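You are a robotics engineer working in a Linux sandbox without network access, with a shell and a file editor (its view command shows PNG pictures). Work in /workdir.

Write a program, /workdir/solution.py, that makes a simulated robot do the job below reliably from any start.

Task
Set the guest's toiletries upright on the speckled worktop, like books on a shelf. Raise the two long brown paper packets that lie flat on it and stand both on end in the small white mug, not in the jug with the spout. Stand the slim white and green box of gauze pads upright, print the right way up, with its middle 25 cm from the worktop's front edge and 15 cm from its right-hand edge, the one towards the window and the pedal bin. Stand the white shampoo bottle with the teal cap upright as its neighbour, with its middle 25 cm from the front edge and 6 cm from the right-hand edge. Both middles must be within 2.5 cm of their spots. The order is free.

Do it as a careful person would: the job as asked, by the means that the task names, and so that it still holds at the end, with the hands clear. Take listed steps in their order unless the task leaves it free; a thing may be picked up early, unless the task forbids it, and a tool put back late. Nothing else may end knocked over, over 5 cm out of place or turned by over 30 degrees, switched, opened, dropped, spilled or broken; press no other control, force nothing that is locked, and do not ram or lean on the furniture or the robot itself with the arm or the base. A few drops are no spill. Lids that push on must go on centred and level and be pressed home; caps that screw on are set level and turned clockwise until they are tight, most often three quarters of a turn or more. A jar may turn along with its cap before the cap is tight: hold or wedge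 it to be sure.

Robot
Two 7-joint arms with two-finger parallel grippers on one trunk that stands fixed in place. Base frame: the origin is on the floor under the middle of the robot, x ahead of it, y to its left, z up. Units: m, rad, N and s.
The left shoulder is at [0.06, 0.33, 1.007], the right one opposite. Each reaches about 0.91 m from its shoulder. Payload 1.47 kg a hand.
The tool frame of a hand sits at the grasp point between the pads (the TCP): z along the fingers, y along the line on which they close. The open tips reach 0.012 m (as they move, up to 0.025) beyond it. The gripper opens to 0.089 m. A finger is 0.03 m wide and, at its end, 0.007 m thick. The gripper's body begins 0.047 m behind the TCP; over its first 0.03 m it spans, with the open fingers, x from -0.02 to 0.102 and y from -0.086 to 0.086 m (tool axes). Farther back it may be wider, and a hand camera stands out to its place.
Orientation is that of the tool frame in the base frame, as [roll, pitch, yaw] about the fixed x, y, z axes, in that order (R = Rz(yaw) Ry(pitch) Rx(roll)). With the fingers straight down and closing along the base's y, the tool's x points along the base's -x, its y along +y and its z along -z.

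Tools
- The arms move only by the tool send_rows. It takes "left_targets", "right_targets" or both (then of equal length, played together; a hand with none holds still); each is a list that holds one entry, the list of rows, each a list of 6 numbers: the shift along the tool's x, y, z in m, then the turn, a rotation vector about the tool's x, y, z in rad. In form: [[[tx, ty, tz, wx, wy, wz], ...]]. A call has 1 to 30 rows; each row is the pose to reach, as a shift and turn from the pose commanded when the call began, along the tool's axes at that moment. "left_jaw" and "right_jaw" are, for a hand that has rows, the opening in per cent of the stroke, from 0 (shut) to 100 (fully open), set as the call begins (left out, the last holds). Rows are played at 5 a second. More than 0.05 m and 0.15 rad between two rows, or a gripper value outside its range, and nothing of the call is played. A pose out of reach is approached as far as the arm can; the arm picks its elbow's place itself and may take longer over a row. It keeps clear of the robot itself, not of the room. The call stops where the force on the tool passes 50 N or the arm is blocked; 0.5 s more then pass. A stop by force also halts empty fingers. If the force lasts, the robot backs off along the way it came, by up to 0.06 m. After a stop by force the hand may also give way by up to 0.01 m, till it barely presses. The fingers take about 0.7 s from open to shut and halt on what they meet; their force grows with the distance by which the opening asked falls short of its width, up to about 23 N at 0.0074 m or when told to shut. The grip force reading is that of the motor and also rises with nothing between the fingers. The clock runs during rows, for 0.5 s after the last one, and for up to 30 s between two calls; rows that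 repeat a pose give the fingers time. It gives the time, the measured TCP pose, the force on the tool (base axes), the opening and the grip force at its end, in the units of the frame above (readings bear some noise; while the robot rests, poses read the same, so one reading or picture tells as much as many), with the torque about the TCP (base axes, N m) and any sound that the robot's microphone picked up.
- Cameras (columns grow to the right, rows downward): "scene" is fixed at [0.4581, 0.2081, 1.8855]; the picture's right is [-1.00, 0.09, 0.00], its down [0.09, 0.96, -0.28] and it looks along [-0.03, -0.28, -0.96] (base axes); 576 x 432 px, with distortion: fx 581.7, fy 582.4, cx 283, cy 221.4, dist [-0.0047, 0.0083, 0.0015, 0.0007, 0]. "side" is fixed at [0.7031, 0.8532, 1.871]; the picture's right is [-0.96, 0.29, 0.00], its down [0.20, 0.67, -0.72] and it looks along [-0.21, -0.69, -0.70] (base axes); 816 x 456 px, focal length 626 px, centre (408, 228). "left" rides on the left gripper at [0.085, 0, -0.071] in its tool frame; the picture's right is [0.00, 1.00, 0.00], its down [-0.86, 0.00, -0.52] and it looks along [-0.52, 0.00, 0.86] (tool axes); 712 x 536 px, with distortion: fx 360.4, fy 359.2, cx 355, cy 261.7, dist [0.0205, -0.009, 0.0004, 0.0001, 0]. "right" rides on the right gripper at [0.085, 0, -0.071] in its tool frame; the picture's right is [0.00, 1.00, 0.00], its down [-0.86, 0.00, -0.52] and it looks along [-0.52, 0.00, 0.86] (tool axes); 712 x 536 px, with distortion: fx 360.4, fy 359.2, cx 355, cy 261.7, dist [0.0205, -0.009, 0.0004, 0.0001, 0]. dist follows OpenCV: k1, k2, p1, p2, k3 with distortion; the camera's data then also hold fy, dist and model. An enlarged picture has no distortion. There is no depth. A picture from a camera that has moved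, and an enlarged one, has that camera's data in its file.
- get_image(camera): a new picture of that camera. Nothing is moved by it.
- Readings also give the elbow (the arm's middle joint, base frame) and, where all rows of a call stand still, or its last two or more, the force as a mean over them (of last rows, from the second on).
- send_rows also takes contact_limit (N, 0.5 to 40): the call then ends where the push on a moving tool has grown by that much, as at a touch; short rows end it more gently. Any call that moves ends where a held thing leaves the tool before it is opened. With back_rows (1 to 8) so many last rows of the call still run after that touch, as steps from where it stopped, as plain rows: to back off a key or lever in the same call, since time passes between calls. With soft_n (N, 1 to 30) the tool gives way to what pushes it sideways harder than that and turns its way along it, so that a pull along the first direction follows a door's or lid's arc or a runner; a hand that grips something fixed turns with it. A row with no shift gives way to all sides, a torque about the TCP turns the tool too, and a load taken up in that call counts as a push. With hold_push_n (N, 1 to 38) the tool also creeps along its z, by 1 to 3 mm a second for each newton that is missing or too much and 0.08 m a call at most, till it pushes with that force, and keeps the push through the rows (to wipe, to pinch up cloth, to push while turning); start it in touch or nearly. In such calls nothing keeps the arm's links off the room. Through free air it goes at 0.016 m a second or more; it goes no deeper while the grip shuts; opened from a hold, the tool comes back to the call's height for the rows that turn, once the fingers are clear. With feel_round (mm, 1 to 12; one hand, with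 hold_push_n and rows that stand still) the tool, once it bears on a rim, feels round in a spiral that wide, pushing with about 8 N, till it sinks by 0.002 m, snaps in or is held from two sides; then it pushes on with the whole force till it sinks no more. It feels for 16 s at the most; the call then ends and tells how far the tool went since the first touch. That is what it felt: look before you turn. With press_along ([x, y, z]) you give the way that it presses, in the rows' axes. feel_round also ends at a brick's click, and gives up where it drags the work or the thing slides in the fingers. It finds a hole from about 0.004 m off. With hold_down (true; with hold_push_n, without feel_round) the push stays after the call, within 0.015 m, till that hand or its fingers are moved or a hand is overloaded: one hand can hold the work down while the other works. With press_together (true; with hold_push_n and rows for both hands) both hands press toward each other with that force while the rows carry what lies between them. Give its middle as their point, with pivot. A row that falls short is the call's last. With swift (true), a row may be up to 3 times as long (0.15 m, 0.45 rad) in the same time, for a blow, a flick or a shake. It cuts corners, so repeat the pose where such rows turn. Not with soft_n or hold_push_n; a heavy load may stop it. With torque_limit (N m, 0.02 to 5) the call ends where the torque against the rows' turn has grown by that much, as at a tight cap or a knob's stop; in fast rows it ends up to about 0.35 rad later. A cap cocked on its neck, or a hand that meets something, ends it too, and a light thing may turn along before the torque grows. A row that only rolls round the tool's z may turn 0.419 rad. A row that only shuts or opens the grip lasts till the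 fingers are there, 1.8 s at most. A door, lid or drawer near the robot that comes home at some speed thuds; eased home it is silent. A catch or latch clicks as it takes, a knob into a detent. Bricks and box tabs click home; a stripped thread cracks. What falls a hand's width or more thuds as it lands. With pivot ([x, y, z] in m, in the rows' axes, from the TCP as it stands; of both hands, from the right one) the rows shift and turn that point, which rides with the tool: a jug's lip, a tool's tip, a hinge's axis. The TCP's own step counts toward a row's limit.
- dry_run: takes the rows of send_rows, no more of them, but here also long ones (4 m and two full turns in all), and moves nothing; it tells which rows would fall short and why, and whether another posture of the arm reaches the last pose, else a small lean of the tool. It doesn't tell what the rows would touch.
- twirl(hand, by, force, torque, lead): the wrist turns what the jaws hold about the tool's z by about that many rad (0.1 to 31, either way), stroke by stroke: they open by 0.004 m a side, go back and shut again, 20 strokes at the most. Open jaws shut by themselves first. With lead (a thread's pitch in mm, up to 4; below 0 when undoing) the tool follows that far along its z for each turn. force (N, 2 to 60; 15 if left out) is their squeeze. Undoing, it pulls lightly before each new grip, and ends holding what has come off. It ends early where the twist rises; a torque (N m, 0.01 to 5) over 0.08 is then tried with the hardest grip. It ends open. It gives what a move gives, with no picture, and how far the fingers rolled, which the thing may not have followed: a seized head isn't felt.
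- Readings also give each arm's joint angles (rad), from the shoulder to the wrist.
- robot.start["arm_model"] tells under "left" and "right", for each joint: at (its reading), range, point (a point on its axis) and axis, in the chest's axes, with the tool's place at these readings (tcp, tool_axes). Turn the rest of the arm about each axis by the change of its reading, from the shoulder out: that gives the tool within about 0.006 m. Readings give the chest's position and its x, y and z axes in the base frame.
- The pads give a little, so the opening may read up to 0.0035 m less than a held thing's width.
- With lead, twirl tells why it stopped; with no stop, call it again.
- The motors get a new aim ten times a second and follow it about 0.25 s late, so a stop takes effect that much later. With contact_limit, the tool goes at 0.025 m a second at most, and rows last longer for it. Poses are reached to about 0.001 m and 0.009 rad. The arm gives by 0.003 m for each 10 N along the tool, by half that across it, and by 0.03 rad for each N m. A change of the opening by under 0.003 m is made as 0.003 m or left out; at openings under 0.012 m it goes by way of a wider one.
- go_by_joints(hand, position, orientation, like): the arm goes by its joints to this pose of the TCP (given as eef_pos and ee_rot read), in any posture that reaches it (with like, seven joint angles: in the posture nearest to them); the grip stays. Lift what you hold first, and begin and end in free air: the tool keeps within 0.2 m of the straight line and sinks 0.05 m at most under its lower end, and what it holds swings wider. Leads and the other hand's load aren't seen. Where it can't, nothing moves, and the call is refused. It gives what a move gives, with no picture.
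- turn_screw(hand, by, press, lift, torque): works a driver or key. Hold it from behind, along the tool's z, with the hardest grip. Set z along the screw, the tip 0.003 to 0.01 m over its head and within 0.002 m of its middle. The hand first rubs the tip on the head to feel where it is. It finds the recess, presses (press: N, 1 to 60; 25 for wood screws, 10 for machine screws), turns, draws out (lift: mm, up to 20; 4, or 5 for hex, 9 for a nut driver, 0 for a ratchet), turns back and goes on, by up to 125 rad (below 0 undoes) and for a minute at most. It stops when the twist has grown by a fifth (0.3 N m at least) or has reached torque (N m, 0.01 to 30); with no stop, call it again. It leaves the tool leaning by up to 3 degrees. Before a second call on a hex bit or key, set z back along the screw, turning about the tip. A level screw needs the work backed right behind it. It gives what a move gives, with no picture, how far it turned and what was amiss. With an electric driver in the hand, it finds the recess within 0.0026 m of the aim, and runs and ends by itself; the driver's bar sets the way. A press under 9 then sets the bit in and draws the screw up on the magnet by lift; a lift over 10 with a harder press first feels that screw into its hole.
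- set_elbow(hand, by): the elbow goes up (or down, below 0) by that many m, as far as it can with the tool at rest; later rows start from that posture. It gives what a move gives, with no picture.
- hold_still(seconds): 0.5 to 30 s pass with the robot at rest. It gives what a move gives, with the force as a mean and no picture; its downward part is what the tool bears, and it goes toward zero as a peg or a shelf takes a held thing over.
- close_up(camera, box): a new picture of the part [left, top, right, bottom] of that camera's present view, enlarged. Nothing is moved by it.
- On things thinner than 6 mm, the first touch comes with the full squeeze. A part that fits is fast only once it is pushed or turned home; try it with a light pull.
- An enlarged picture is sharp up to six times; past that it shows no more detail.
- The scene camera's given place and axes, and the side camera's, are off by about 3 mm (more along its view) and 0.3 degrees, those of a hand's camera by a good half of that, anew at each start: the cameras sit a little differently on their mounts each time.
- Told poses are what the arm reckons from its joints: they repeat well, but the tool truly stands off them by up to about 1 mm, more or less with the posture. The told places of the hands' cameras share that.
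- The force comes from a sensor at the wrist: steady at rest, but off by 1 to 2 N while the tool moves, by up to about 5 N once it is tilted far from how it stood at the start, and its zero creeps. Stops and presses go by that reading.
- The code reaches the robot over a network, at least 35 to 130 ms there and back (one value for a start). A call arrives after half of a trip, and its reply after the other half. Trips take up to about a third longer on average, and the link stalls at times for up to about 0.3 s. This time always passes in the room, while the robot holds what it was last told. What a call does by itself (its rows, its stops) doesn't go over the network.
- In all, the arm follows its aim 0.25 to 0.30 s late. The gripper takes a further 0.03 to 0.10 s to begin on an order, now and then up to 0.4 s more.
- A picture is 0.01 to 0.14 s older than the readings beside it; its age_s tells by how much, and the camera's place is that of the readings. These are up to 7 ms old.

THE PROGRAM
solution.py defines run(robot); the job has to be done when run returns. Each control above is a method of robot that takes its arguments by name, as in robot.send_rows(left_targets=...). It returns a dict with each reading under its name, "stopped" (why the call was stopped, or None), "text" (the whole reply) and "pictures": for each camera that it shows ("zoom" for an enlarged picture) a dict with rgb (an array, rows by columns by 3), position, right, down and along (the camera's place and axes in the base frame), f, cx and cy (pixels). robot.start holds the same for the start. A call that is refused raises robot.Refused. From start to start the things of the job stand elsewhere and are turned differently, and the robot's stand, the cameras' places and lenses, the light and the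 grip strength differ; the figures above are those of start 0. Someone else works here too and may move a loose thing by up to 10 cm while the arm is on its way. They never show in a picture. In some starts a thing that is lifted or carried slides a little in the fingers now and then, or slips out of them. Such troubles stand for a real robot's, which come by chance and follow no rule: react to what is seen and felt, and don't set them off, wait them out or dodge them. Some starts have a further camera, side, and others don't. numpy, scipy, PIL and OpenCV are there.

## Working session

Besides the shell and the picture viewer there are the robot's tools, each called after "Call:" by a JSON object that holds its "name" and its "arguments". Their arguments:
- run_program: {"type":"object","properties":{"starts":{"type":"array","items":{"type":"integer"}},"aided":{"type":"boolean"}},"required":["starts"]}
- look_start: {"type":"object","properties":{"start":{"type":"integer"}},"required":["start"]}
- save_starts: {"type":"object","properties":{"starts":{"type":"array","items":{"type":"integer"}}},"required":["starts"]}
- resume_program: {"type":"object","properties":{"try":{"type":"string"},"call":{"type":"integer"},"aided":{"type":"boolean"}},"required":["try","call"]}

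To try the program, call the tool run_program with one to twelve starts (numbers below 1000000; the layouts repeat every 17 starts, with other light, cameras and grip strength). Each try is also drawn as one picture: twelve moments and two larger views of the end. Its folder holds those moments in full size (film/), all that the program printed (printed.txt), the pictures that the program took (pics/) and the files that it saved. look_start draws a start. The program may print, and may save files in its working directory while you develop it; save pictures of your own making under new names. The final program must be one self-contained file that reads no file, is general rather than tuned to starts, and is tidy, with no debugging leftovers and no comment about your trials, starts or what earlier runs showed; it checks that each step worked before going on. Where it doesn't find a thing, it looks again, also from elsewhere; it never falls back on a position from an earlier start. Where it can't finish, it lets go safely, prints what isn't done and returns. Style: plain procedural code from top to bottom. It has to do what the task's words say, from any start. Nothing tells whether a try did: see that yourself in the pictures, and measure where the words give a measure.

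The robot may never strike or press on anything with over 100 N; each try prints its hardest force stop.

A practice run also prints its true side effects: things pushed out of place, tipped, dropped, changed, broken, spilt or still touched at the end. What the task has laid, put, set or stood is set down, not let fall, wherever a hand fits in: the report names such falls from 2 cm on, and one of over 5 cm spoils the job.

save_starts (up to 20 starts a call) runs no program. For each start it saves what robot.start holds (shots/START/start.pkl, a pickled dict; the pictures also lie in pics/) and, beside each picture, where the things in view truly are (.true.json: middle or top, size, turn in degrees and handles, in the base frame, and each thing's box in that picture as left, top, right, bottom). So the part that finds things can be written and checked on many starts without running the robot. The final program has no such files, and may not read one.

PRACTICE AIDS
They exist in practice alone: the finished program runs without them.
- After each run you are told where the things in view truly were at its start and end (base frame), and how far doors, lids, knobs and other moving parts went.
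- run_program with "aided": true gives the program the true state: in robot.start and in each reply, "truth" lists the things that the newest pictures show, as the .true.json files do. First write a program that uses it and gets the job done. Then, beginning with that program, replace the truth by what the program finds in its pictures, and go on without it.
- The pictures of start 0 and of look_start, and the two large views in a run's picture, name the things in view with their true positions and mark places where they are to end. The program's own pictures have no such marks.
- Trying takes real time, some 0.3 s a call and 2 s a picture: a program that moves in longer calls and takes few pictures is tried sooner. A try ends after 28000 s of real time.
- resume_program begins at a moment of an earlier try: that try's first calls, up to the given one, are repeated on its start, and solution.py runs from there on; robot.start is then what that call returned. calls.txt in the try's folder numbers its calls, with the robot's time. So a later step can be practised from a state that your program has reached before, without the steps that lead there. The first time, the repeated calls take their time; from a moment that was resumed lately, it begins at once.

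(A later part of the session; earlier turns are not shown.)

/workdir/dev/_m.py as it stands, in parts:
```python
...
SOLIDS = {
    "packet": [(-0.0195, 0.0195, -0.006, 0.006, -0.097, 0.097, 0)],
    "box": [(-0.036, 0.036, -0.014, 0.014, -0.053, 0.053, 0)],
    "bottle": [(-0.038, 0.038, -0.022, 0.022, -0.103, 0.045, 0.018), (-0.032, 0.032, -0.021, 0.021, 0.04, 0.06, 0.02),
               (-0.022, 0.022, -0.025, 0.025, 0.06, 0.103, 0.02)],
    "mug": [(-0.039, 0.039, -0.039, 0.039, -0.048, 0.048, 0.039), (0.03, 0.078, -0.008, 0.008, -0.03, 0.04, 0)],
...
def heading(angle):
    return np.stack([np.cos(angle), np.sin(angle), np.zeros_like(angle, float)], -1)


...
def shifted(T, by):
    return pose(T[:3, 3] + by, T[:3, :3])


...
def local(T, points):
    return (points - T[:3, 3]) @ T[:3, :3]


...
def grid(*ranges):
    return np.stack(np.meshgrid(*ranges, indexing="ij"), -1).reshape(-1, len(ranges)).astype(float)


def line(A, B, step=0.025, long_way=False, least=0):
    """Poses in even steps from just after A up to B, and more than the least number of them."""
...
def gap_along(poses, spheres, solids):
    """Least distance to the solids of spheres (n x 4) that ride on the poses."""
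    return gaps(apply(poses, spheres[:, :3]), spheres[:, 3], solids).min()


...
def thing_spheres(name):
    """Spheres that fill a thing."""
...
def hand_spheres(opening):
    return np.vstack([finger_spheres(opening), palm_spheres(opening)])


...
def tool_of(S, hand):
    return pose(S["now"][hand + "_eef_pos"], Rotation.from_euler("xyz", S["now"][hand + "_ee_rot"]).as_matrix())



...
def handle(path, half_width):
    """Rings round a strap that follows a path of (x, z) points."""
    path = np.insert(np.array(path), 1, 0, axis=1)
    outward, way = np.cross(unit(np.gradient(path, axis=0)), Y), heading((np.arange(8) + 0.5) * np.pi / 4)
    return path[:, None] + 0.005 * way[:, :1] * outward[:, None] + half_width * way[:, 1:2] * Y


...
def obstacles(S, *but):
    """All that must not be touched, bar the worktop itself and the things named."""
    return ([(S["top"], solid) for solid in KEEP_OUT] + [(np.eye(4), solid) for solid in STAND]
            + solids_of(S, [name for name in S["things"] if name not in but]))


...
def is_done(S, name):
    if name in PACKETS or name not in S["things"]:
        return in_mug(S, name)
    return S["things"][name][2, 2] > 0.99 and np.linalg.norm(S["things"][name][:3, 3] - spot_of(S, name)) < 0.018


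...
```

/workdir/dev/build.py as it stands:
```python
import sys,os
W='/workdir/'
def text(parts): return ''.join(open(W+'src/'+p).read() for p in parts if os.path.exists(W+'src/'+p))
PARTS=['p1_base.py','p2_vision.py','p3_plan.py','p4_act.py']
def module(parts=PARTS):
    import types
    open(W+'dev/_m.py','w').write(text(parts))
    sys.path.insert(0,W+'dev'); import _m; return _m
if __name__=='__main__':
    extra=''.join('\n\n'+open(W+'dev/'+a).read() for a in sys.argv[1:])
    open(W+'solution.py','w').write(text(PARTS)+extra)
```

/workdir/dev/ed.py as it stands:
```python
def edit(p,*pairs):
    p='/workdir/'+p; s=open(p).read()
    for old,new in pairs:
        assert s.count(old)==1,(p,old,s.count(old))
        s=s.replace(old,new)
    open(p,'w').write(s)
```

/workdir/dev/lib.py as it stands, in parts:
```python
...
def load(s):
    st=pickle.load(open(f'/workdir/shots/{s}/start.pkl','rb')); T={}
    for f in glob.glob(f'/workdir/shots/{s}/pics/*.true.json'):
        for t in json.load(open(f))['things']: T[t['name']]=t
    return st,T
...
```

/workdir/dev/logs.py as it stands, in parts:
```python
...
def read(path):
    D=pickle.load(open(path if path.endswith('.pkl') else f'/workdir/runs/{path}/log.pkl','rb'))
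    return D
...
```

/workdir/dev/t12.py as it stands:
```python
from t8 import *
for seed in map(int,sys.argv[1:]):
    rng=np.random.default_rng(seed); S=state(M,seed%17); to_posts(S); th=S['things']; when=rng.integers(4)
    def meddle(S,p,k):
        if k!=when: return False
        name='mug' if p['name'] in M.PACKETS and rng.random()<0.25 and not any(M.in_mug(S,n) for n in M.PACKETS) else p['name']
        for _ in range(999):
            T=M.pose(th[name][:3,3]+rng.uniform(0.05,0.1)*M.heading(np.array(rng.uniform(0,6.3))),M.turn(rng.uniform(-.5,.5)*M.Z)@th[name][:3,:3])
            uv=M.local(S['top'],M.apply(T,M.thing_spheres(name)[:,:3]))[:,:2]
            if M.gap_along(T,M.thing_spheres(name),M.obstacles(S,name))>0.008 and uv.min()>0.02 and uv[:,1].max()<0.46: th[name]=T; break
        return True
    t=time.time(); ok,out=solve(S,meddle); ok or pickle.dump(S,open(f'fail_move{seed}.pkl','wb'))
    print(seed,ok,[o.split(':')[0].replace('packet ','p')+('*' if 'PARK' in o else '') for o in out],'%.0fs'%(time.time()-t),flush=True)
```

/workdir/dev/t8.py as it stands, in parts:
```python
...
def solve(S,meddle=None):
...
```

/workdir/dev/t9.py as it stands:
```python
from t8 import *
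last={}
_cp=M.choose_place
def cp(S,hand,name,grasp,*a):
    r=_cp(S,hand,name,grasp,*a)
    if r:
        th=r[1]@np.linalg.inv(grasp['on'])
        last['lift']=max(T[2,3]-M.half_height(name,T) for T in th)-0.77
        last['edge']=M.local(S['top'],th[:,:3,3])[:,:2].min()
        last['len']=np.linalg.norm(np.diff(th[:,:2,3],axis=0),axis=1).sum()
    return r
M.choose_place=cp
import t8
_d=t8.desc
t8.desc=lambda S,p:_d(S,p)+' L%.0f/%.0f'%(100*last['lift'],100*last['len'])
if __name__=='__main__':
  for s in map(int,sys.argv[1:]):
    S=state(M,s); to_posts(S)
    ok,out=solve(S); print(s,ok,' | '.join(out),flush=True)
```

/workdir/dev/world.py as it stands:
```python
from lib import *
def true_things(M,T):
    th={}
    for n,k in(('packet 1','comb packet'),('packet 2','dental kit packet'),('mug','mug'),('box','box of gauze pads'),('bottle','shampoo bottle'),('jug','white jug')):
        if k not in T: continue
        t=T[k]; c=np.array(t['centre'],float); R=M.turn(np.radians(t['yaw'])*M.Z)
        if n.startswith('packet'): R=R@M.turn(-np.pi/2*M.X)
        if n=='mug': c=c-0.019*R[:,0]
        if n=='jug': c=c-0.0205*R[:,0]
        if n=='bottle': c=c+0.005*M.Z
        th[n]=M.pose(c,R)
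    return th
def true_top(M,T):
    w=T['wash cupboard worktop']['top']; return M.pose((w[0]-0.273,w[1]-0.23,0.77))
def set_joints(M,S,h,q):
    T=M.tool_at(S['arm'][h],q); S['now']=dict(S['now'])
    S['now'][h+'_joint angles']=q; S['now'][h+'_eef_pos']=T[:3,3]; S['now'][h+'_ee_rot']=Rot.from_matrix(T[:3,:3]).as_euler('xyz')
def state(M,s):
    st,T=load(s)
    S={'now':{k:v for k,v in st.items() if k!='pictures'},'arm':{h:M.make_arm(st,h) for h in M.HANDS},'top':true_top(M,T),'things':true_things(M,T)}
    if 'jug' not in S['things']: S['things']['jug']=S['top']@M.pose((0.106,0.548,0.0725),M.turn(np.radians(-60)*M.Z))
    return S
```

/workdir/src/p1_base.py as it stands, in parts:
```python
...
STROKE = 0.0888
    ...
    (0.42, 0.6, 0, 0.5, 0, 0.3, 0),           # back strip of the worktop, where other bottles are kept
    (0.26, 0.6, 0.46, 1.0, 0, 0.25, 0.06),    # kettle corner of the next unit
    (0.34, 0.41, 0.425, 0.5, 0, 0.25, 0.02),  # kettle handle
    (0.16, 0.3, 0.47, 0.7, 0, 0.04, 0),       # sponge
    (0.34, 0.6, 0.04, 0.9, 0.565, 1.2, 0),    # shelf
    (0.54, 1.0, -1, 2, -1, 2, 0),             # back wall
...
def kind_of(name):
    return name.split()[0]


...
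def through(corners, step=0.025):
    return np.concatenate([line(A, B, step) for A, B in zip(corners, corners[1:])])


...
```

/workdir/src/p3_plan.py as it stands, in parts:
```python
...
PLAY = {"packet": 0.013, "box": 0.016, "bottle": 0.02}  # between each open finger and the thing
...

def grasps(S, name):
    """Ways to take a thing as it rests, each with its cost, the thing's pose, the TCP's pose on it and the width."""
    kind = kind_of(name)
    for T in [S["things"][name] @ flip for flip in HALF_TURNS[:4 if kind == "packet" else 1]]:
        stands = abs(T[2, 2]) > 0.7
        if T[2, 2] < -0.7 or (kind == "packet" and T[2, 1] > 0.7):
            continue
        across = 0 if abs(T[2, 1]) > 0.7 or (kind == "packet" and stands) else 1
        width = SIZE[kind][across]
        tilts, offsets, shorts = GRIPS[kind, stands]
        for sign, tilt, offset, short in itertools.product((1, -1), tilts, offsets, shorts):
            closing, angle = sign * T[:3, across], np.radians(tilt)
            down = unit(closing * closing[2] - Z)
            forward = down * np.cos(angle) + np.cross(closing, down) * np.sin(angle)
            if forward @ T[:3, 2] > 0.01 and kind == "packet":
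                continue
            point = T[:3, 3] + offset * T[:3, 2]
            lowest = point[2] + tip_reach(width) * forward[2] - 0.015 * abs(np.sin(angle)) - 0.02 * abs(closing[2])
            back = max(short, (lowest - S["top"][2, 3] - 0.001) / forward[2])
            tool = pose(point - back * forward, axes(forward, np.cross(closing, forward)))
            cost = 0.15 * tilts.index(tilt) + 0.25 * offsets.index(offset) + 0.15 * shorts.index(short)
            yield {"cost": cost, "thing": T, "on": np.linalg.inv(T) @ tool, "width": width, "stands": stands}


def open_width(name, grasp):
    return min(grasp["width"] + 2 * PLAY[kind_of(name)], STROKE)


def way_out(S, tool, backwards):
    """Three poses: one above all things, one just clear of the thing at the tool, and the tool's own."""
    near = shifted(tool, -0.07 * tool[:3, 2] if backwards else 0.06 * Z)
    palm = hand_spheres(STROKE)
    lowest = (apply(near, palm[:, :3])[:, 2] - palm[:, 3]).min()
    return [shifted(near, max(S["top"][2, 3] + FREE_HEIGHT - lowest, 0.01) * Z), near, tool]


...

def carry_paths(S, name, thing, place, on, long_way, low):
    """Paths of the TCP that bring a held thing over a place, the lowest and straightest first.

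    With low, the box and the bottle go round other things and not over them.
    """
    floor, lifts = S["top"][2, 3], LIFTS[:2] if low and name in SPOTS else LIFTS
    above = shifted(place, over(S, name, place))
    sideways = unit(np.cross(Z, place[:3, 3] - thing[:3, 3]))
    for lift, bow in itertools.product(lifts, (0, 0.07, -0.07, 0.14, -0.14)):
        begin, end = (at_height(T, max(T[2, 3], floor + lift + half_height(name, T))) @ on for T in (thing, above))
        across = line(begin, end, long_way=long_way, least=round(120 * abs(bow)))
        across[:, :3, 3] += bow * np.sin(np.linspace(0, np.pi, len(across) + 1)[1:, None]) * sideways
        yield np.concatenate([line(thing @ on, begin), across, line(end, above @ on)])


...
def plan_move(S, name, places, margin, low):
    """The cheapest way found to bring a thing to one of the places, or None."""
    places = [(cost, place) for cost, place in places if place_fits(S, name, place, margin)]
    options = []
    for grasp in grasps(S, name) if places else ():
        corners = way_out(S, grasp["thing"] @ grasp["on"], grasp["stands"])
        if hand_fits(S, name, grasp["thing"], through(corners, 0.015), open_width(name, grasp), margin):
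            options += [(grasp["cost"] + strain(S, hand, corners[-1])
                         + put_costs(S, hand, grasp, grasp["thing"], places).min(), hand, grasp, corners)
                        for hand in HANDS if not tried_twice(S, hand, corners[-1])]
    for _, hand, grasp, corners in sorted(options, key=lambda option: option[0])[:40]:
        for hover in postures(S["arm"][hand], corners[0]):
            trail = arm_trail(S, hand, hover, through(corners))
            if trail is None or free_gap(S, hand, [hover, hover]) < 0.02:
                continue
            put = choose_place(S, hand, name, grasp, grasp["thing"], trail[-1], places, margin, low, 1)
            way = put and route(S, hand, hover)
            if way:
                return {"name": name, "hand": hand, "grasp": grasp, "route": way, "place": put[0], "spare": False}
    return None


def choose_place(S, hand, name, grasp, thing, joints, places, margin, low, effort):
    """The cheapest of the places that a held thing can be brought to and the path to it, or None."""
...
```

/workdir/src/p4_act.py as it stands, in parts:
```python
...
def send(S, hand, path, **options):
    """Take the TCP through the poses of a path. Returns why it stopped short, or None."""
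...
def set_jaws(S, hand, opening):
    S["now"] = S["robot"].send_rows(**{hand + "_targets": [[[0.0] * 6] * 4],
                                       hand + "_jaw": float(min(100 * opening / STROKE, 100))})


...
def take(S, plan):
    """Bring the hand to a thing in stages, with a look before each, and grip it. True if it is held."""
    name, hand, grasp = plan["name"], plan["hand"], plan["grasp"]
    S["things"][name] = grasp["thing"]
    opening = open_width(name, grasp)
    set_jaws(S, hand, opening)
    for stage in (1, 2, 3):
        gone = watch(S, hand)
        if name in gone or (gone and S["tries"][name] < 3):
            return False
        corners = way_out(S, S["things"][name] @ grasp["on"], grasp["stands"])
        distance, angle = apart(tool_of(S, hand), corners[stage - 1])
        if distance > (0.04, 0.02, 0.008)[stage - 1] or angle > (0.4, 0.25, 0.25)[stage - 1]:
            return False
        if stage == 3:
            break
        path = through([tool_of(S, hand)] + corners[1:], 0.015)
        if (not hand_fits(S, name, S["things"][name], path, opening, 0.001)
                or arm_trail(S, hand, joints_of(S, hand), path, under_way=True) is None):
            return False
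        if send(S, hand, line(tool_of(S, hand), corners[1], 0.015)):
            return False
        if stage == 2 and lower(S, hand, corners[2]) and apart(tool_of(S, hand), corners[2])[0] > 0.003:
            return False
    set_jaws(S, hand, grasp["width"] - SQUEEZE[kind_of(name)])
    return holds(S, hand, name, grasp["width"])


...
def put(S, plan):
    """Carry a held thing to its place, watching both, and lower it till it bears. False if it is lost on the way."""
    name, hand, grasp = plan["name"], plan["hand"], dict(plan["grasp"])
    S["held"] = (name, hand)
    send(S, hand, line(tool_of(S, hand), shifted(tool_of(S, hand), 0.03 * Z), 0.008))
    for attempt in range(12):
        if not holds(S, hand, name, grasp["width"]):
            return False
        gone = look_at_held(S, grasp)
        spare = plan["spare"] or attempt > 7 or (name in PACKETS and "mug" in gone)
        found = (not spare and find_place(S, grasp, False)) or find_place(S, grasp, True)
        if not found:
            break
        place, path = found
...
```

View /workdir/dev/sponge.png

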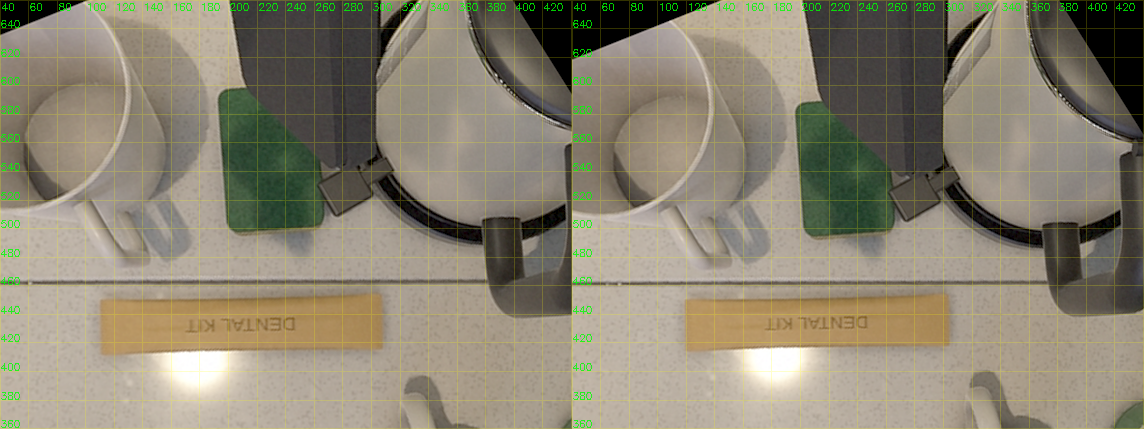

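```bash
cd /workdir/dev; cp -r ../src ../src_bak_1300; cat ed.py; grep -n "open_width\|PLAY" ../src/*.py *.py | cut -c1-170
```

```text
def edit(p,*pairs):
    p='/workdir/'+p; s=open(p).read()
    for old,new in pairs:
        assert s.count(old)==1,(p,old,s.count(old))
        s=s.replace(old,new)
    open(p,'w').write(s)
../src/p3_plan.py:17:PLAY = {"packet": 0.013, "box": 0.016, "bottle": 0.02}  # between each open finger and the thing
../src/p3_plan.py:120:def open_width(name, grasp):
../src/p3_plan.py:121:    return min(grasp["width"] + 2 * PLAY[kind_of(name)], STROKE)
../src/p3_plan.py:275:            and hand_fits(S, name, place, through(way_out(S, tool, True), 0.015), open_width(name, grasp), margin / 2))
../src/p3_plan.py:295:        if hand_fits(S, name, grasp["thing"], through(corners, 0.015), open_width(name, grasp), margin):
../src/p4_act.py:116:    opening = open_width(name, grasp)
../src/p4_act.py:218:    set_jaws(S, hand, open_width(name, grasp))
_m.py:757:PLAY = {"packet": 0.013, "box": 0.016, "bottle": 0.02}  # between each open finger and the thing
_m.py:860:def open_width(name, grasp):
_m.py:861:    return min(grasp["width"] + 2 * PLAY[kind_of(name)], STROKE)
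_m.py:1015:            and hand_fits(S, name, place, through(way_out(S, tool, True), 0.015), open_width(name, grasp), margin / 2))
_m.py:1035:        if hand_fits(S, name, grasp["thing"], through(corners, 0.015), open_width(name, grasp), margin):
_m.py:1228:    opening = open_width(name, grasp)
_m.py:1330:    set_jaws(S, hand, open_width(name, grasp))
final_candidate_1.py:754:PLAY = {"packet": 0.013, "box": 0.016, "bottle": 0.02}  # between each open finger and the thing
final_candidate_1.py:852:def open_width(name, grasp):
final_candidate_1.py:853:    return min(grasp["width"] + 2 * PLAY[kind_of(name)], STROKE)
final_candidate_1.py:1003:            and hand_fits(S, name, place, through(way_out(S, tool, True), 0.015), open_width(name, grasp), margin / 2))
final_candidate_1.py:1018:        if hand_fits(S, name, grasp["thing"], through(corners, 0.015), open_width(name, grasp), margin):
final_candidate_1.py:1210:    opening = open_width(name, grasp)
final_candidate_1.py:1309:    set_jaws(S, hand, open_width(name, grasp))
final_candidate_2.py:757:PLAY = {"packet": 0.013, "box": 0.016, "bottle": 0.02}  # between each open finger and the thing
final_candidate_2.py:856:def open_width(name, grasp):
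final_candidate_2.py:857:    return min(grasp["width"] + 2 * PLAY[kind_of(name)], STROKE)
final_candidate_2.py:1010:            and hand_fits(S, name, place, through(way_out(S, tool, True), 0.015), open_width(name, grasp), margin / 2))
final_candidate_2.py:1025:        if hand_fits(S, name, grasp["thing"], through(corners, 0.015), open_width(name, grasp), margin):
final_candidate_2.py:1218:    opening = open_width(name, grasp)
final_candidate_2.py:1318:    set_jaws(S, hand, open_width(name, grasp))
final_candidate_3.py:757:PLAY = {"packet": 0.013, "box": 0.016, "bottle": 0.02}  # between each open finger and the thing
final_candidate_3.py:860:def open_width(name, grasp):
final_candidate_3.py:861:    return min(grasp["width"] + 2 * PLAY[kind_of(name)], STROKE)
final_candidate_3.py:1015:            and hand_fits(S, name, place, through(way_out(S, tool, True), 0.015), open_width(name, grasp), margin / 2))
final_candidate_3.py:1035:        if hand_fits(S, name, grasp["thing"], through(corners, 0.015), open_width(name, grasp), margin):
final_candidate_3.py:1228:    opening = open_width(name, grasp)
final_candidate_3.py:1330:    set_jaws(S, hand, open_width(name, grasp))
t11.py:15:        G=list(M.grasps(S,name)); ok=[g for g in G if M.hand_fits(S,name,g['thing'],M.through(M.way_out(S,g['thing']@g['on'],g['stands']),0.015),M.open_width(na
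t13.py:6:    T=g['thing']@g['on']; corners=M.way_out(S,T,g['stands']); path=M.through(corners,0.015); op=M.open_width(name,g)
t14.py:19:    corners=M.way_out(S,g['thing']@g['on'],g['stands']); path=M.through(corners,0.015); op=M.open_width(name,g)
t15.py:6:    corners=M.way_out(S,g['thing']@g['on'],g['stands']); path=M.through(corners,0.015); op=M.open_width(name,g)
w25.py:11:    corners=M.way_out(S2,S2['things']['bottle']@g['on'],True); op=M.open_width('bottle',g)
x4.py:69:        set_jaws(S, hand, open_width(name, grasp))
```

```bash
cd /workdir/dev; cat > e1.py <<'E'
from ed import edit
edit('src/p1_base.py',
 ("    (0.26, 0.6, 0.46, 1.0, 0, 0.25, 0.06),    # kettle corner of the next unit\n","    (0.28, 0.6, 0.473, 1.0, 0, 0.25, 0.07),   # kettle corner of the next unit\n"),
 ("    (0.16, 0.3, 0.47, 0.7, 0, 0.04, 0),       # sponge\n","    (0.185, 0.3, 0.488, 0.7, 0, 0.05, 0),     # sponge and kettle switch\n"))
edit('src/p3_plan.py',
 ('''PLAY = {"packet": 0.013, "box": 0.016, "bottle": 0.02}  # between each open finger and the thing
''','''PLAY = {"packet": 0.013, "box": 0.016, "bottle": 0.02}   # between each open finger and the thing
TIGHT_PLAY = 0.006                                       # the same where room is short
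'''),
 ('''def grasps(S, name):
    """Ways to take a thing as it rests, each with its cost, the thing's pose, the TCP's pose on it and the width."""
''','''def grasps(S, name, play):
    """Ways to take a thing as it rests: cost, the thing's pose, the TCP's pose on it, the width and the opening."""
'''),
 ('''            yield {"cost": cost, "thing": T, "on": np.linalg.inv(T) @ tool, "width": width, "stands": stands}


def open_width(name, grasp):
    return min(grasp["width"] + 2 * PLAY[kind_of(name)], STROKE)
''','''            yield {"cost": cost, "thing": T, "on": np.linalg.inv(T) @ tool, "stands": stands, "width": width,
                   "opening": min(width + 2 * play, STROKE)}
'''),
 ("through(way_out(S, tool, True), 0.015), open_width(name, grasp), margin / 2))","through(way_out(S, tool, True), 0.015), grasp[\"opening\"], margin / 2))"),
 ("    for grasp in grasps(S, name) if places else ():","    for grasp in grasps(S, name, PLAY[kind_of(name)] if margin > 0.005 else TIGHT_PLAY) if places else ():"),
 ("through(corners, 0.015), open_width(name, grasp), margin):","through(corners, 0.015), grasp[\"opening\"], margin):"))
edit('src/p4_act.py',
 ('''    opening = open_width(name, grasp)
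    set_jaws(S, hand, opening)
''','''    set_jaws(S, hand, grasp["opening"])
'''),
 ("path, opening, 0.001)","path, grasp[\"opening\"], 0.001)"),
 ("    set_jaws(S, hand, open_width(name, grasp))","    set_jaws(S, hand, grasp[\"opening\"])"))
E
python e1.py; export OMP_NUM_THREADS=1 OPENBLAS_NUM_THREADS=1
cat > t18.py <<'E'
from t8 import *
for f in sys.argv[1:]:
    S=pickle.load(open(f,'rb')); print(f,solve(S),flush=True)
E
python t18.py s204.pkl; sed -i 's/>0.008 and uv.min()>0.02 and uv\[:,1\].max()<0.46/>0.004 and uv.min()>0.015 and uv[:,1].max()<0.46/' t12.py; rm -f fail_move*.pkl; (timeout 520 python t12.py $(seq 1000 2 1400) > mcA.txt &  timeout 520 python t12.py $(seq 1001 2 1400) > mcB.txt; wait); cat mcA.txt mcB.txt | wc -l; grep -h False mcA.txt mcB.txt
```

```text
s204.pkl (True, ['packet 2:l c0.0 az-16/45->-15/-43 0s', 'packet 1:l c0.9 az0/0->-0/-92 0s'])
66
1034 False ['box', 'bottle', 'p1 MOVED', 'p2', 'box*', 'bottle*', 'box', 'bottle', 'NONE 40s'] 439s
```

```bash
cd /workdir/dev; export OMP_NUM_THREADS=1 OPENBLAS_NUM_THREADS=1; awk '{print $NF}' mcA.txt mcB.txt | sort -n | tail -8 | tr '\n' ' '; cat > t19.py <<'E'
from t8 import *
S=pickle.load(open(sys.argv[1],'rb'))
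for n,T in S['things'].items(): print(n,M.local(S['top'],T[:3,3]).round(3),'z',T[:3,2],'x',T[:3,0], M.is_done(S,n) if n in M.TO_DO else '')
for name in [n for n in M.TO_DO if not M.is_done(S,n)]:
  obs=M.obstacles(S,name); labels=['keep%d'%i for i in range(len(M.KEEP_OUT))]+['stand']*3+[n+str(i) for n in S['things'] if n!=name for i in range(len(M.SOLIDS[M.kind_of(n)]))]
  rows=[]
  for g in M.grasps(S,name,M.TIGHT_PLAY):
    corners=M.way_out(S,g['thing']@g['on'],g['stands']); path=M.through(corners,0.015); op=g['opening']
    gs=[M.gap_along(path,M.hand_spheres(op),[o]) for o in obs]; t=g['thing']@g['on']
    rows.append((min(gs),M.local(S['top'],t[:3,3]).round(3),t[:3,2].round(2),t[:3,0].round(2),[(l,float(round(x,3))) for l,x in zip(labels,gs) if x<0.004]))
  print(name)
  for r in sorted(rows,key=lambda r:-r[0])[:8]: print('%.3f'%r[0],*r[1:])
E
python t19.py fail_move1034.pkl
```

```text
3s 3s 3s 3s 4s 4s 18s 439s packet 1 [0.24 0.2  0.  ] z [-0.95 -0.31  0.  ] x [-0.31  0.95  0.  ] False
packet 2 [0.37 0.29 0.1 ] z [ 0.03 -0.02  1.  ] x [-0.5  -0.87  0.  ] True
mug [0.34 0.31 0.05] z [0. 0. 1.] x [ 0.06 -1.    0.  ] 
box [0.24 0.14 0.05] z [0. 0. 1.] x [-1.  0.  0.] True
bottle [0.25 0.06 0.1 ] z [0. 0. 1.] x [-1.  0.  0.] True
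jug [0.1  0.55 0.07] z [0. 0. 1.] x [ 0.5  -0.87  0.  ] 
packet 1
0.019 [0.15 0.17 0.03] [ 0.67  0.22 -0.71] [0.67 0.22 0.71] []
0.014 [0.16 0.17 0.03] [ 0.55  0.18 -0.82] [-0.78 -0.25 -0.57] []
0.014 [0.16 0.17 0.03] [ 0.55  0.18 -0.82] [0.78 0.25 0.57] []
0.010 [0.3  0.22 0.03] [ 0.  0. -1.] [-0.95 -0.31  0.  ] []
0.010 [0.17 0.18 0.03] [ 0.4   0.13 -0.91] [0.86 0.28 0.42] []
0.008 [0.17 0.18 0.03] [ 0.33  0.11 -0.94] [-0.89 -0.29 -0.34] []
0.005 [0.28 0.21 0.03] [ 0.  0. -1.] [0.95 0.31 0.  ] []
0.005 [0.17 0.18 0.03] [ 0.67  0.22 -0.71] [0.67 0.22 0.71] []
```

```bash
cd /workdir/dev; export OMP_NUM_THREADS=1 OPENBLAS_NUM_THREADS=1; python - <<'E'
s=open('t12.py').read()
s=s.replace("from t8 import *\n","from t8 import *\nimport signal\ndef boom(*a): raise TimeoutError\nsignal.signal(signal.SIGALRM,boom)\n")
s=s.replace("    t=time.time(); ok,out=solve(S,meddle); ok or","    t=time.time(); signal.alarm(40)\n    try: ok,out=solve(S,meddle)\n    except TimeoutError: ok,out=False,['TIMEOUT']\n    signal.alarm(0); ok or")
open('t12.py','w').write(s)
E
(timeout 560 python t12.py $(seq 1100 2 1700) > mcA.txt &  timeout 560 python t12.py $(seq 1101 2 1700) > mcB.txt; wait); cat mcA.txt mcB.txt | wc -l; grep -h False mcA.txt mcB.txt
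```

```text
413
1124 False ['TIMEOUT'] 40s
1252 False ['box', 'bottle', 'p2 MOVED', 'p1', 'NONE 6s'] 9s
1254 False ['TIMEOUT'] 40s
1264 False ['TIMEOUT'] 40s
1396 False ['TIMEOUT'] 40s
1524 False ['box', 'bottle', 'p2 MOVED', 'p1', 'NONE 5s'] 8s
1107 False ['TIMEOUT'] 40s
1303 False ['TIMEOUT'] 40s
1355 False ['TIMEOUT'] 40s
1381 False ['TIMEOUT'] 40s
1391 False ['TIMEOUT'] 40s
1423 False ['TIMEOUT'] 40s/workdir/dev/t8.py:9: RuntimeWarning: invalid value encountered in arccos
  az=lambda T: np.degrees(np.arctan2(T[1,2],T[0,2])); tl=lambda T: np.degrees(np.arccos(-T[2,2]))*(1 if T[2,0]>=0 else -1)
```

```bash
cd /workdir/dev; export OMP_NUM_THREADS=1 OPENBLAS_NUM_THREADS=1; sed -i 's/\[:8\]: print/[:3]: print/' t19.py; for s in 1124 1252 1254 1264 1396 1524 1107 1303 1355 1381 1391 1423; do echo == $s; python t19.py fail_move$s.pkl | grep -v "^jug\|True" | cut -c1-150; done
```

```text
== 1124
packet 2 [0.13 0.32 0.01] z [-0.99 -0.11  0.  ] x [-0.11  0.99  0.  ] False
mug [0.29 0.36 0.05] z [0. 0. 1.] x [-0.91 -0.42  0.  ] 
packet 2
0.116 [0.06 0.31 0.03] [ 0.57  0.07 -0.82] [0.81 0.09 0.57] []
0.110 [0.09 0.32 0.03] [ 0.7   0.08 -0.71] [0.7  0.08 0.71] []
0.109 [0.05 0.31 0.03] [ 0.42  0.05 -0.91] [0.9  0.1  0.42] []
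== 1252
packet 2 [0.2  0.43 0.01] z [ 0.99 -0.12  0.  ] x [-0.12 -0.99  0.  ] False
mug [0.19 0.29 0.05] z [0. 0. 1.] x [-0.86  0.52  0.  ] 
packet 2
0.011 [0.27 0.42 0.03] [ 0.  0. -1.] [-0.99  0.12  0.  ] []
0.010 [0.24 0.43 0.03] [-0.17  0.02 -0.98] [-0.98  0.12  0.17] []
0.009 [0.25 0.42 0.03] [ 0.  0. -1.] [-0.99  0.12  0.  ] []
== 1254
packet 1 [0.18 0.32 0.  ] z [ 0.99 -0.17  0.  ] x [-0.17 -0.99  0.  ] False
mug [0.32 0.27 0.05] z [0. 0. 1.] x [-0.75  0.66  0.  ] 
packet 1
0.088 [0.08 0.34 0.03] [ 0.7  -0.12 -0.71] [ 0.7  -0.12  0.71] []
0.087 [0.1  0.33 0.03] [ 0.7  -0.12 -0.71] [ 0.7  -0.12  0.71] []
0.087 [0.09 0.34 0.03] [ 0.57 -0.1  -0.82] [-0.81  0.14 -0.57] []
== 1264
packet 2 [0.19 0.34 0.01] z [ 1.   -0.07  0.  ] x [-0.07 -1.    0.  ] False
mug [0.36 0.34 0.05] z [0. 0. 1.] x [-1.   -0.09  0.  ] 
packet 2
0.077 [0.1  0.35 0.03] [ 0.71 -0.05 -0.71] [ 0.71 -0.05  0.71] []
0.075 [0.1  0.35 0.03] [ 0.57 -0.04 -0.82] [-0.82  0.06 -0.57] []
0.075 [0.1  0.35 0.03] [ 0.57 -0.04 -0.82] [ 0.82 -0.06  0.57] []
== 1396
packet 2 [0.14 0.33 0.01] z [-1.   -0.04  0.  ] x [-0.04  1.    0.  ] False
mug [0.29 0.36 0.05] z [0. 0. 1.] x [-0.91 -0.42  0.  ] 
packet 2
0.114 [0.06 0.33 0.03] [ 0.57  0.02 -0.82] [0.82 0.03 0.57] []
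0.108 [0.07 0.33 0.03] [ 0.57  0.02 -0.82] [0.82 0.03 0.57] []
0.108 [0.08 0.33 0.03] [ 0.71  0.03 -0.71] [0.71 0.03 0.71] []
== 1524
packet 2 [0.18 0.4  0.01] z [ 0.88 -0.47  0.  ] x [-0.47 -0.88  0.  ] False
mug [0.19 0.29 0.05] z [0. 0. 1.] x [-0.86  0.52  0.  ] 
packet 2
0.018 [0.26 0.36 0.03] [-0.51  0.27 -0.82] [ 0.72 -0.38 -0.57] []
0.018 [0.26 0.36 0.03] [-0.51  0.27 -0.82] [-0.72  0.38  0.57] []
0.011 [0.26 0.37 0.03] [-0.37  0.2  -0.91] [-0.8   0.42  0.42] []
== 1107
packet 2 [0.13 0.31 0.01] z [-0.95 -0.3   0.  ] x [-0.3   0.95  0.  ] False
mug [0.29 0.36 0.05] z [0. 0. 1.] x [-0.91 -0.42  0.  ] 
packet 2
0.119 [0.07 0.29 0.03] [ 0.55  0.17 -0.82] [0.78 0.24 0.57] []
0.113 [0.09 0.29 0.03] [ 0.68  0.21 -0.71] [0.68 0.21 0.71] []
0.112 [0.09 0.29 0.03] [ 0.33  0.1  -0.94] [-0.9  -0.28 -0.34] []
== 1303
packet 2 [0.12 0.4  0.01] z [1. 0. 0.] x [ 0. -1.  0.] False
mug [0.24 0.34 0.05] z [0. 0. 1.] x [-0.74  0.68  0.  ] 
packet 2
0.065 [0.03 0.4  0.03] [ 0.71  0.   -0.71] [0.71 0.   0.71] []
0.060 [0.04 0.4  0.03] [ 0.57  0.   -0.82] [0.82 0.   0.57] []
0.059 [0.05 0.4  0.03] [ 0.71  0.   -0.71] [0.71 0.   0.71] []
== 1355
packet 1 [0.2  0.24 0.  ] z [-0.22  0.97  0.  ] x [0.97 0.22 0.  ] False
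mug [0.26 0.32 0.05] z [0. 0. 1.] x [-1.   0.1  0. ] 
box [0.06 0.06 0.05] z [0. 0. 1.] x [-0. -1.  0.] False
box
0.095 [0.06 0.05 0.09] [ 0.    0.64 -0.77] [0.   0.77 0.64] []
0.095 [0.06 0.07 0.09] [-0.   -0.64 -0.77] [-0.   -0.77  0.64] []
0.093 [0.06 0.06 0.08] [ 0.    0.64 -0.77] [0.   0.77 0.64] []
packet 1
0.038 [0.2  0.2  0.03] [-0.04  0.17 -0.98] [-0.22  0.96  0.17] []
0.033 [0.21 0.17 0.03] [ 0.  0. -1.] [-0.22  0.97  0.  ] []
0.029 [0.2  0.21 0.03] [-0.04  0.17 -0.98] [-0.22  0.96  0.17] []
== 1381
packet 1 [0.21 0.19 0.  ] z [-0.83 -0.56  0.  ] x [-0.56  0.83  0.  ] False
mug [0.36 0.27 0.05] z [0. 0. 1.] x [-0.98 -0.17  0.  ] 
packet 1
0.058 [0.13 0.13 0.03] [ 0.59  0.4  -0.71] [0.59 0.4  0.71] []
0.052 [0.14 0.14 0.03] [ 0.48  0.32 -0.82] [-0.68 -0.46 -0.57] []
0.052 [0.14 0.14 0.03] [ 0.48  0.32 -0.82] [0.68 0.46 0.57] []
== 1391
packet 1 [0.24 0.2  0.  ] z [-0.95 -0.31  0.  ] x [-0.31  0.95  0.  ] False
mug [0.31 0.3  0.05] z [0. 0. 1.] x [-0.06 -1.    0.  ] 
packet 1
0.038 [0.15 0.17 0.03] [ 0.67  0.22 -0.71] [0.67 0.22 0.71] []
0.033 [0.16 0.17 0.03] [ 0.55  0.18 -0.82] [-0.78 -0.25 -0.57] []
0.033 [0.16 0.17 0.03] [ 0.55  0.18 -0.82] [0.78 0.25 0.57] []
== 1423
packet 1 [0.26 0.28 0.  ] z [0.05 1.   0.  ] x [ 1.   -0.05  0.  ] False
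mug [0.35 0.31 0.05] z [0. 0. 1.] x [-0.97 -0.26  0.  ] 
box [0.1  0.1  0.05] z [0. 0. 1.] x [1. 0. 0.] False
box
0.095 [0.1  0.1  0.09] [ 0.34  0.   -0.94] [-0.94  0.   -0.34] []
0.095 [0.09 0.1  0.09] [ 0.64  0.   -0.77] [0.77 0.   0.64] []
0.091 [0.1  0.1  0.08] [ 0.34  0.   -0.94] [-0.94  0.   -0.34] []
packet 1
0.024 [0.26 0.24 0.03] [ 0.02  0.42 -0.91] [0.04 0.91 0.42] []
0.022 [0.26 0.24 0.03] [ 0.02  0.34 -0.94] [-0.04 -0.94 -0.34] []
0.021 [0.26 0.2  0.03] [ 0.01  0.17 -0.98] [0.04 0.98 0.17] []
```

```bash
cd /workdir/dev; cat > e2.py <<'E'
from ed import edit
edit('src/p3_plan.py',
 ('''def carry_paths(S, name, thing, place, on, long_way, low):
''','''def slide_clear(S, name, grasp):
    """The least slide along the worktop after which a lying thing can rise freely: it may lie under a handle."""
    thing, body, solids = grasp["thing"], thing_spheres(name), obstacles(S, name)
    least = min(gap_along(thing, body, solids), 0.006) - 0.002
    for length, angle in () if grasp["stands"] else grid((0, 0.02, 0.04), np.arange(8) * np.pi / 4):
        slide = length * heading(angle)
        across = line(thing, shifted(thing, slide), 0.01)
        rise = line(across[-1], shifted(thing, slide + 0.14 * Z), 0.01)
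        if (gap_along(across, body, solids) > least and gap_along(rise, body, solids) > 0.008
                and gap_along(across @ grasp["on"], hand_spheres(grasp["width"]), solids) > 0.002):
            return slide
    return np.zeros(3)


def carry_paths(S, name, thing, place, on, long_way, low):
'''),
 ('''[:40]:
        for hover in postures''','''[:40]:
        thing = shifted(grasp["thing"], slide_clear(S, name, grasp))
        for hover in postures'''),
 ('choose_place(S, hand, name, grasp, grasp["thing"], trail[-1], places, margin, low, 1)','choose_place(S, hand, name, grasp, thing, trail[-1], places, margin, low, 1)'))
edit('src/p4_act.py',
 ('''    name, hand, grasp = plan["name"], plan["hand"], dict(plan["grasp"])
    S["held"] = (name, hand)
    send(S, hand, line(tool_of(S, hand), shifted(tool_of(S, hand), 0.03 * Z), 0.008))
''','''    name, hand = S["held"] = plan["name"], plan["hand"]
    grasp = {**plan["grasp"], "thing": S["things"][name]}
    clear = shifted(tool_of(S, hand), slide_clear(S, name, grasp))
    send(S, hand, through([tool_of(S, hand), shifted(clear, 0.003 * Z), shifted(clear, 0.03 * Z)], 0.008))
'''))
E
python e2.py; export OMP_NUM_THREADS=1 OPENBLAS_NUM_THREADS=1; (timeout 560 python t12.py 1034 1124 1252 1254 1264 1396 1524 > mcA.txt &  timeout 560 python t12.py 1107 1303 1355 1381 1391 1423 > mcB.txt; wait); cat mcA.txt mcB.txt
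```

```text
1034 True ['box', 'bottle', 'p1 MOVED', 'p2', 'p1'] 2s
1124 True ['box', 'bottle', 'p1', 'p2 MOVED', 'p2'] 1s
1252 True ['box', 'bottle', 'p2 MOVED', 'p1', 'p2*', 'p2'] 7s
1254 True ['box', 'bottle', 'p1 MOVED', 'p2', 'p1'] 1s
1264 True ['box', 'bottle', 'p1', 'p2 MOVED', 'p2'] 1s
1396 True ['box', 'bottle', 'p1', 'p2 MOVED', 'p2'] 1s
1524 False ['box', 'bottle', 'p2 MOVED', 'p1', 'NONE 6s'] 8s
1107 True ['box', 'bottle', 'p1', 'p2 MOVED', 'p2'] 1s
1303 True ['box', 'bottle', 'p2 MOVED', 'p1', 'p2'] 2s
1355 True ['bottle', 'p1 MOVED', 'p2', 'p1', 'box'] 1s
1381 True ['bottle', 'p1 MOVED', 'p2', 'p1', 'box'] 3s
1391 False ['TIMEOUT'] 40s
1423 True ['bottle', 'p1 MOVED', 'box', 'p2', 'p1'] 2s
```

```bash
cd /workdir/dev; python - <<'E'
from ed import edit
edit('src/p3_plan.py',("grid((0, 0.02, 0.04), np.arange(8) * np.pi / 4)","grid(np.arange(0, 0.07, 0.02), np.arange(12) * np.pi / 6)"))
E
export OMP_NUM_THREADS=1 OPENBLAS_NUM_THREADS=1; python t12.py 1524 1391; (timeout 500 python t12.py $(seq 2000 2 2800) > mcA.txt &  timeout 500 python t12.py $(seq 2001 2 2800) > mcB.txt; wait); cat mcA.txt mcB.txt | wc -l; grep -h False mcA.txt mcB.txt
```

```text
1524 False ['box', 'bottle', 'p2 MOVED', 'p1', 'NONE 6s'] 9s
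1391 True ['box', 'bottle', 'p1 MOVED', 'p2', 'p1'] 2s
563
2194 False ['TIMEOUT'] 40s
2356 False ['box', 'p1', 'bottle', 'p2 MOVED', 'NONE 1s'] 2s
2241 False ['TIMEOUT'] 40s/workdir/dev/t8.py:9: RuntimeWarning: invalid value encountered in arccos
  az=lambda T: np.degrees(np.arctan2(T[1,2],T[0,2])); tl=lambda T: np.degrees(np.arccos(-T[2,2]))*(1 if T[2,0]>=0 else -1)
```

```bash
cd /workdir/dev; export OMP_NUM_THREADS=1 OPENBLAS_NUM_THREADS=1; for s in 2194 2356 2241; do echo == $s; python t19.py fail_move$s.pkl | grep -v "^jug" | cut -c1-150; done; python t9.py $(seq 0 16) 2>&1 | cut -c1-200; (timeout 240 python t10.py box $(seq 3000 3040) > mcA.txt &  timeout 240 python t10.py bottle $(seq 3000 3040) > mcB.txt; wait); cat mcA.txt mcB.txt | wc -l; grep -h False mcA.txt mcB.txt
```

```text
== 2194
packet 1 [0.35 0.29 0.1 ] z [0.02 0.03 1.  ] x [ 0.87 -0.5   0.  ] True
packet 2 [0.12 0.4  0.01] z [1. 0. 0.] x [ 0. -1.  0.] False
mug [0.33 0.27 0.05] z [0. 0. 1.] x [-1.    0.05  0.  ] 
box [0.25 0.15 0.05] z [0. 0. 1.] x [1. 0. 0.] True
bottle [0.25 0.06 0.1 ] z [0. 0. 1.] x [1. 0. 0.] True
packet 2
0.065 [0.03 0.4  0.03] [ 0.71  0.   -0.71] [0.71 0.   0.71] []
0.060 [0.04 0.4  0.03] [ 0.57  0.   -0.82] [0.82 0.   0.57] []
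0.059 [0.05 0.4  0.03] [ 0.71  0.   -0.71] [0.71 0.   0.71] []
== 2356
packet 1 [0.35 0.36 0.1 ] z [0.03 0.01 1.  ] x [ 0.26 -0.97  0.  ] True
packet 2 [0.21 0.42 0.01] z [ 0.98 -0.18  0.  ] x [-0.18 -0.98  0.  ] False
mug [0.32 0.35 0.05] z [0. 0. 1.] x [-0.14 -0.99  0.  ] 
box [0.25 0.15 0.05] z [0. 0. 1.] x [1. 0. 0.] True
bottle [0.25 0.06 0.1 ] z [0. 0. 1.] x [-1.  0.  0.] True
packet 2
0.009 [0.26 0.42 0.03] [ 0.  0. -1.] [-0.98  0.18  0.  ] []
0.006 [0.24 0.42 0.03] [ 0.  0. -1.] [-0.98  0.18  0.  ] []
0.003 [0.19 0.43 0.03] [ 0.  0. -1.] [-0.98  0.18  0.  ] [('jug1', 0.003)]
== 2241
packet 1 [0.24 0.2  0.  ] z [-0.95 -0.31  0.  ] x [-0.31  0.95  0.  ] False
packet 2 [0.34 0.29 0.1 ] z [ 0.03 -0.    1.  ] x [-0. -1.  0.] True
mug [0.31 0.29 0.05] z [0. 0. 1.] x [-0.1 -1.   0. ] 
box [0.26 0.15 0.05] z [0. 0. 1.] x [-1.  0.  0.] True
bottle [0.26 0.06 0.1 ] z [0. 0. 1.] x [-1.  0.  0.] True
packet 1
0.038 [0.15 0.17 0.03] [ 0.67  0.22 -0.71] [0.67 0.22 0.71] []
0.033 [0.16 0.17 0.03] [ 0.55  0.18 -0.82] [-0.78 -0.25 -0.57] []
0.033 [0.16 0.17 0.03] [ 0.55  0.18 -0.82] [0.78 0.25 0.57] []
0 True box:r c0.0 az0/0->0/0 L3/13 0s | bottle:r c0.1 az90/-45->-0/-45 L3/23 0s | packet 1:l c0.0 az-16/45->-15/-43 L24/26 0s | packet 2:r c0.0 az2/45->-0/-47 L24/19 0s
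1 True bottle:r c0.1 az90/-45->-0/-45 L5/18 0s | packet 1:l c0.2 az9/45->-15/-43 L26/14 0s | box:r c0.1 az0/20->0/20 L3/16 0s | packet 2:r c0.1 az0/35->-15/-57 L24/24 0s
2 True box:r c0.1 az0/20->0/20 L5/14 0s | bottle:r c0.1 az90/-45->-0/-45 L3/12 0s | packet 1:l c0.0 az-2/45->15/-43 L24/24 0s | packet 2:r c0.3 az-7/25->15/-67 L25/20 0s
3 True box:r c0.1 az0/20->0/20 L5/21 0s | bottle:r c0.1 az90/-45->-0/-45 L3/22 0s | packet 1:l c0.1 az-87/35->15/-53 L24/17 0s | packet 2:r c0.1 az0/35->15/-57 L15/37 0s
4 True bottle:r c0.1 az90/-45->-0/-45 L5/24 0s | packet 1:r c0.0 az57/45->15/-43 L24/26 0s | box:r c0.1 az0/20->0/20 L3/16 0s | packet 2:r c0.0 az0/45->15/-47 L15/37 0s
5 True box:r c0.1 az0/20->0/20 L3/15 0s | bottle:r c0.0 az90/60->-0/60 L3/12 0s | packet 1:r c0.0 az0/45->15/-43 L25/20 0s | packet 2:r c0.0 az-1/45->15/-47 L25/23 0s
6 True box:r c0.1 az0/20->0/20 L3/22 0s | bottle:r c0.0 az90/60->-0/60 L3/11 0s | packet 1:l c0.0 az41/45->-0/-43 L17/36 0s | packet 2:r c0.0 az0/45->15/-47 L25/24 0s
7 True box:r c0.1 az180/20->-0/20 L3/23 0s | bottle:r c0.1 az-90/-45->0/-45 L3/23 1s | packet 1:l c0.3 az-90/25->15/-63 L24/19 0s | packet 2:r c0.0 az0/45->30/-47 L26/19 0s
8 True box:r c0.1 az0/20->180/20 L5/20 0s | bottle:r c0.0 az90/60->-0/60 L3/9 0s | packet 1:l c0.0 az-8/45->-15/-43 L25/24 0s | packet 2:r c0.0 az0/45->-0/-47 L14/36 0s
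9 True bottle:r c0.1 az90/-45->-0/-45 L3/13 1s | box:r c0.1 az0/20->0/20 L3/14 0s | packet 1:r c0.0 az16/45->15/-43 L24/27 0s | packet 2:r c0.3 az0/25->15/-67 L15/40 0s
10 True box:r c0.1 az0/20->0/20 L3/16 0s | packet 1:l c0.0 az-43/45->15/-43 L24/29 0s | bottle:r c0.1 az90/-45->-0/-45 L3/22 0s | packet 2:r c0.0 az0/45->30/-47 L26/20 0s
11 True box:r c0.3 az180/-20->-0/-20 L3/18 0s | bottle:r c0.1 az-90/-45->0/-45 L3/23 1s | packet 2:r c0.1 az0/35->15/-53 L25/13 0s | packet 1:r c0.8 az-5/45->15/-47 L26/17 0s
12 True bottle:r c0.0 az90/60->-0/60 L3/10 0s | packet 1:l c0.4 az-77/35->-0/-53 L24/18 0s | box:r c0.1 az0/20->0/20 L3/19 0s | packet 2:r c0.0 az-1/45->15/-47 L25/25 0s
13 True box:r c0.3 az0/20->0/20 L3/21 0s | bottle:r c0.0 az90/60->-0/60 L3/11 0s | packet 1:l c0.0 az0/45->-15/-43 L25/21 0s | packet 2:r c0.0 az-2/45->-0/-47 L25/23 0s
14 True box:r c0.0 az0/0->0/0 L5/24 1s | bottle:r c0.1 az90/-45->-0/-45 L3/8 0s | packet 1:l c0.5 az18/45->-0/-43 L26/21 0s | packet 2:l c0.0 az23/45->-0/-47 L25/27 0s
15 True box:r c0.0 az0/0->0/0 L3/13 0s | bottle:r c0.1 az-90/-45->0/-45 L3/23 0s | packet 1:l c0.0 az-8/45->-15/-43 L25/27 0s | packet 2:r c0.1 az0/35->-0/-57 L24/23 1s
16 True box:r c0.1 az0/20->0/20 L5/22 0s | bottle:r c0.0 az90/60->-0/60 L3/10 0s | packet 1:l c0.0 az-3/45->-0/-43 L24/21 0s | packet 2:r c0.0 az0/45->15/-47 L25/21 0s
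63
```

```bash
cd /workdir/dev; export OMP_NUM_THREADS=1 OPENBLAS_NUM_THREADS=1; (timeout 400 python t18.py fail_move2194.pkl > a.txt & timeout 400 python t18.py fail_move2241.pkl > b.txt; wait); cat a.txt b.txt
```

```text
fail_move2241.pkl (True, ['box:r c0.1 az-0/20->-0/20 PARK 164s', 'packet 1:l c0.0 az18/45->-15/-47 1s', 'box:r c0.1 az-0/20->-0/20 0s'])Traceback (most recent call last):
  File "/workdir/dev/t18.py", line 3, in <module>
    S=pickle.load(open(f,'rb')); print(f,solve(S),flush=True)
                                         ~~~~~^^^
  File "/workdir/dev/t8.py", line 12, in solve
    S['tries']=dict.fromkeys(M.TO_DO,0); S['aside']=[]; S['grips']=[]; S['held']=None; S['fell']=dict.fromkeys(M.TO_DO,False); out=[]
                             ^^^^^^^
AttributeError: module '_m' has no attribute 'TO_DO'
```

```bash
cd /workdir/dev; export OMP_NUM_THREADS=1 OPENBLAS_NUM_THREADS=1; timeout 550 python t18.py fail_move2194.pkl
```

```text
fail_move2194.pkl (True, ['packet 2:r c0.1 az0/35->15/-57 72s'])
```

```bash
cd /workdir/dev; python build.py hook.py; awk 'length>120' ../src/*.py | wc -l; ls ../runs | tail -50 | tr '\n' ' '; grep -ln "arm_model" *.py
```

```text
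0
023_start36 023_start39 023_start42 023_start47 023_start50 024_start120 024_start121 024_start122 024_start123 024_start124 024_start125 024_start126 024_start127 024_start128 025_start126 026_start129 026_start130 026_start131 026_start132 026_start133 026_start134 026_start135 026_start136 027_start137 027_start138 027_start139 027_start140 027_start141 027_start142 027_start143 027_start144 027_start145 028_start143 028_start144 029_start126 029_start143 029_start147 029_start160 029_start177 029_start194 030_start200 030_start201 030_start202 030_start203 030_start204 030_start205 030_start206 030_start207 030_start208 031_start204 _m.py
final_candidate_1.py
final_candidate_2.py
final_candidate_3.py
hook.py
t3.py
t5.py
```

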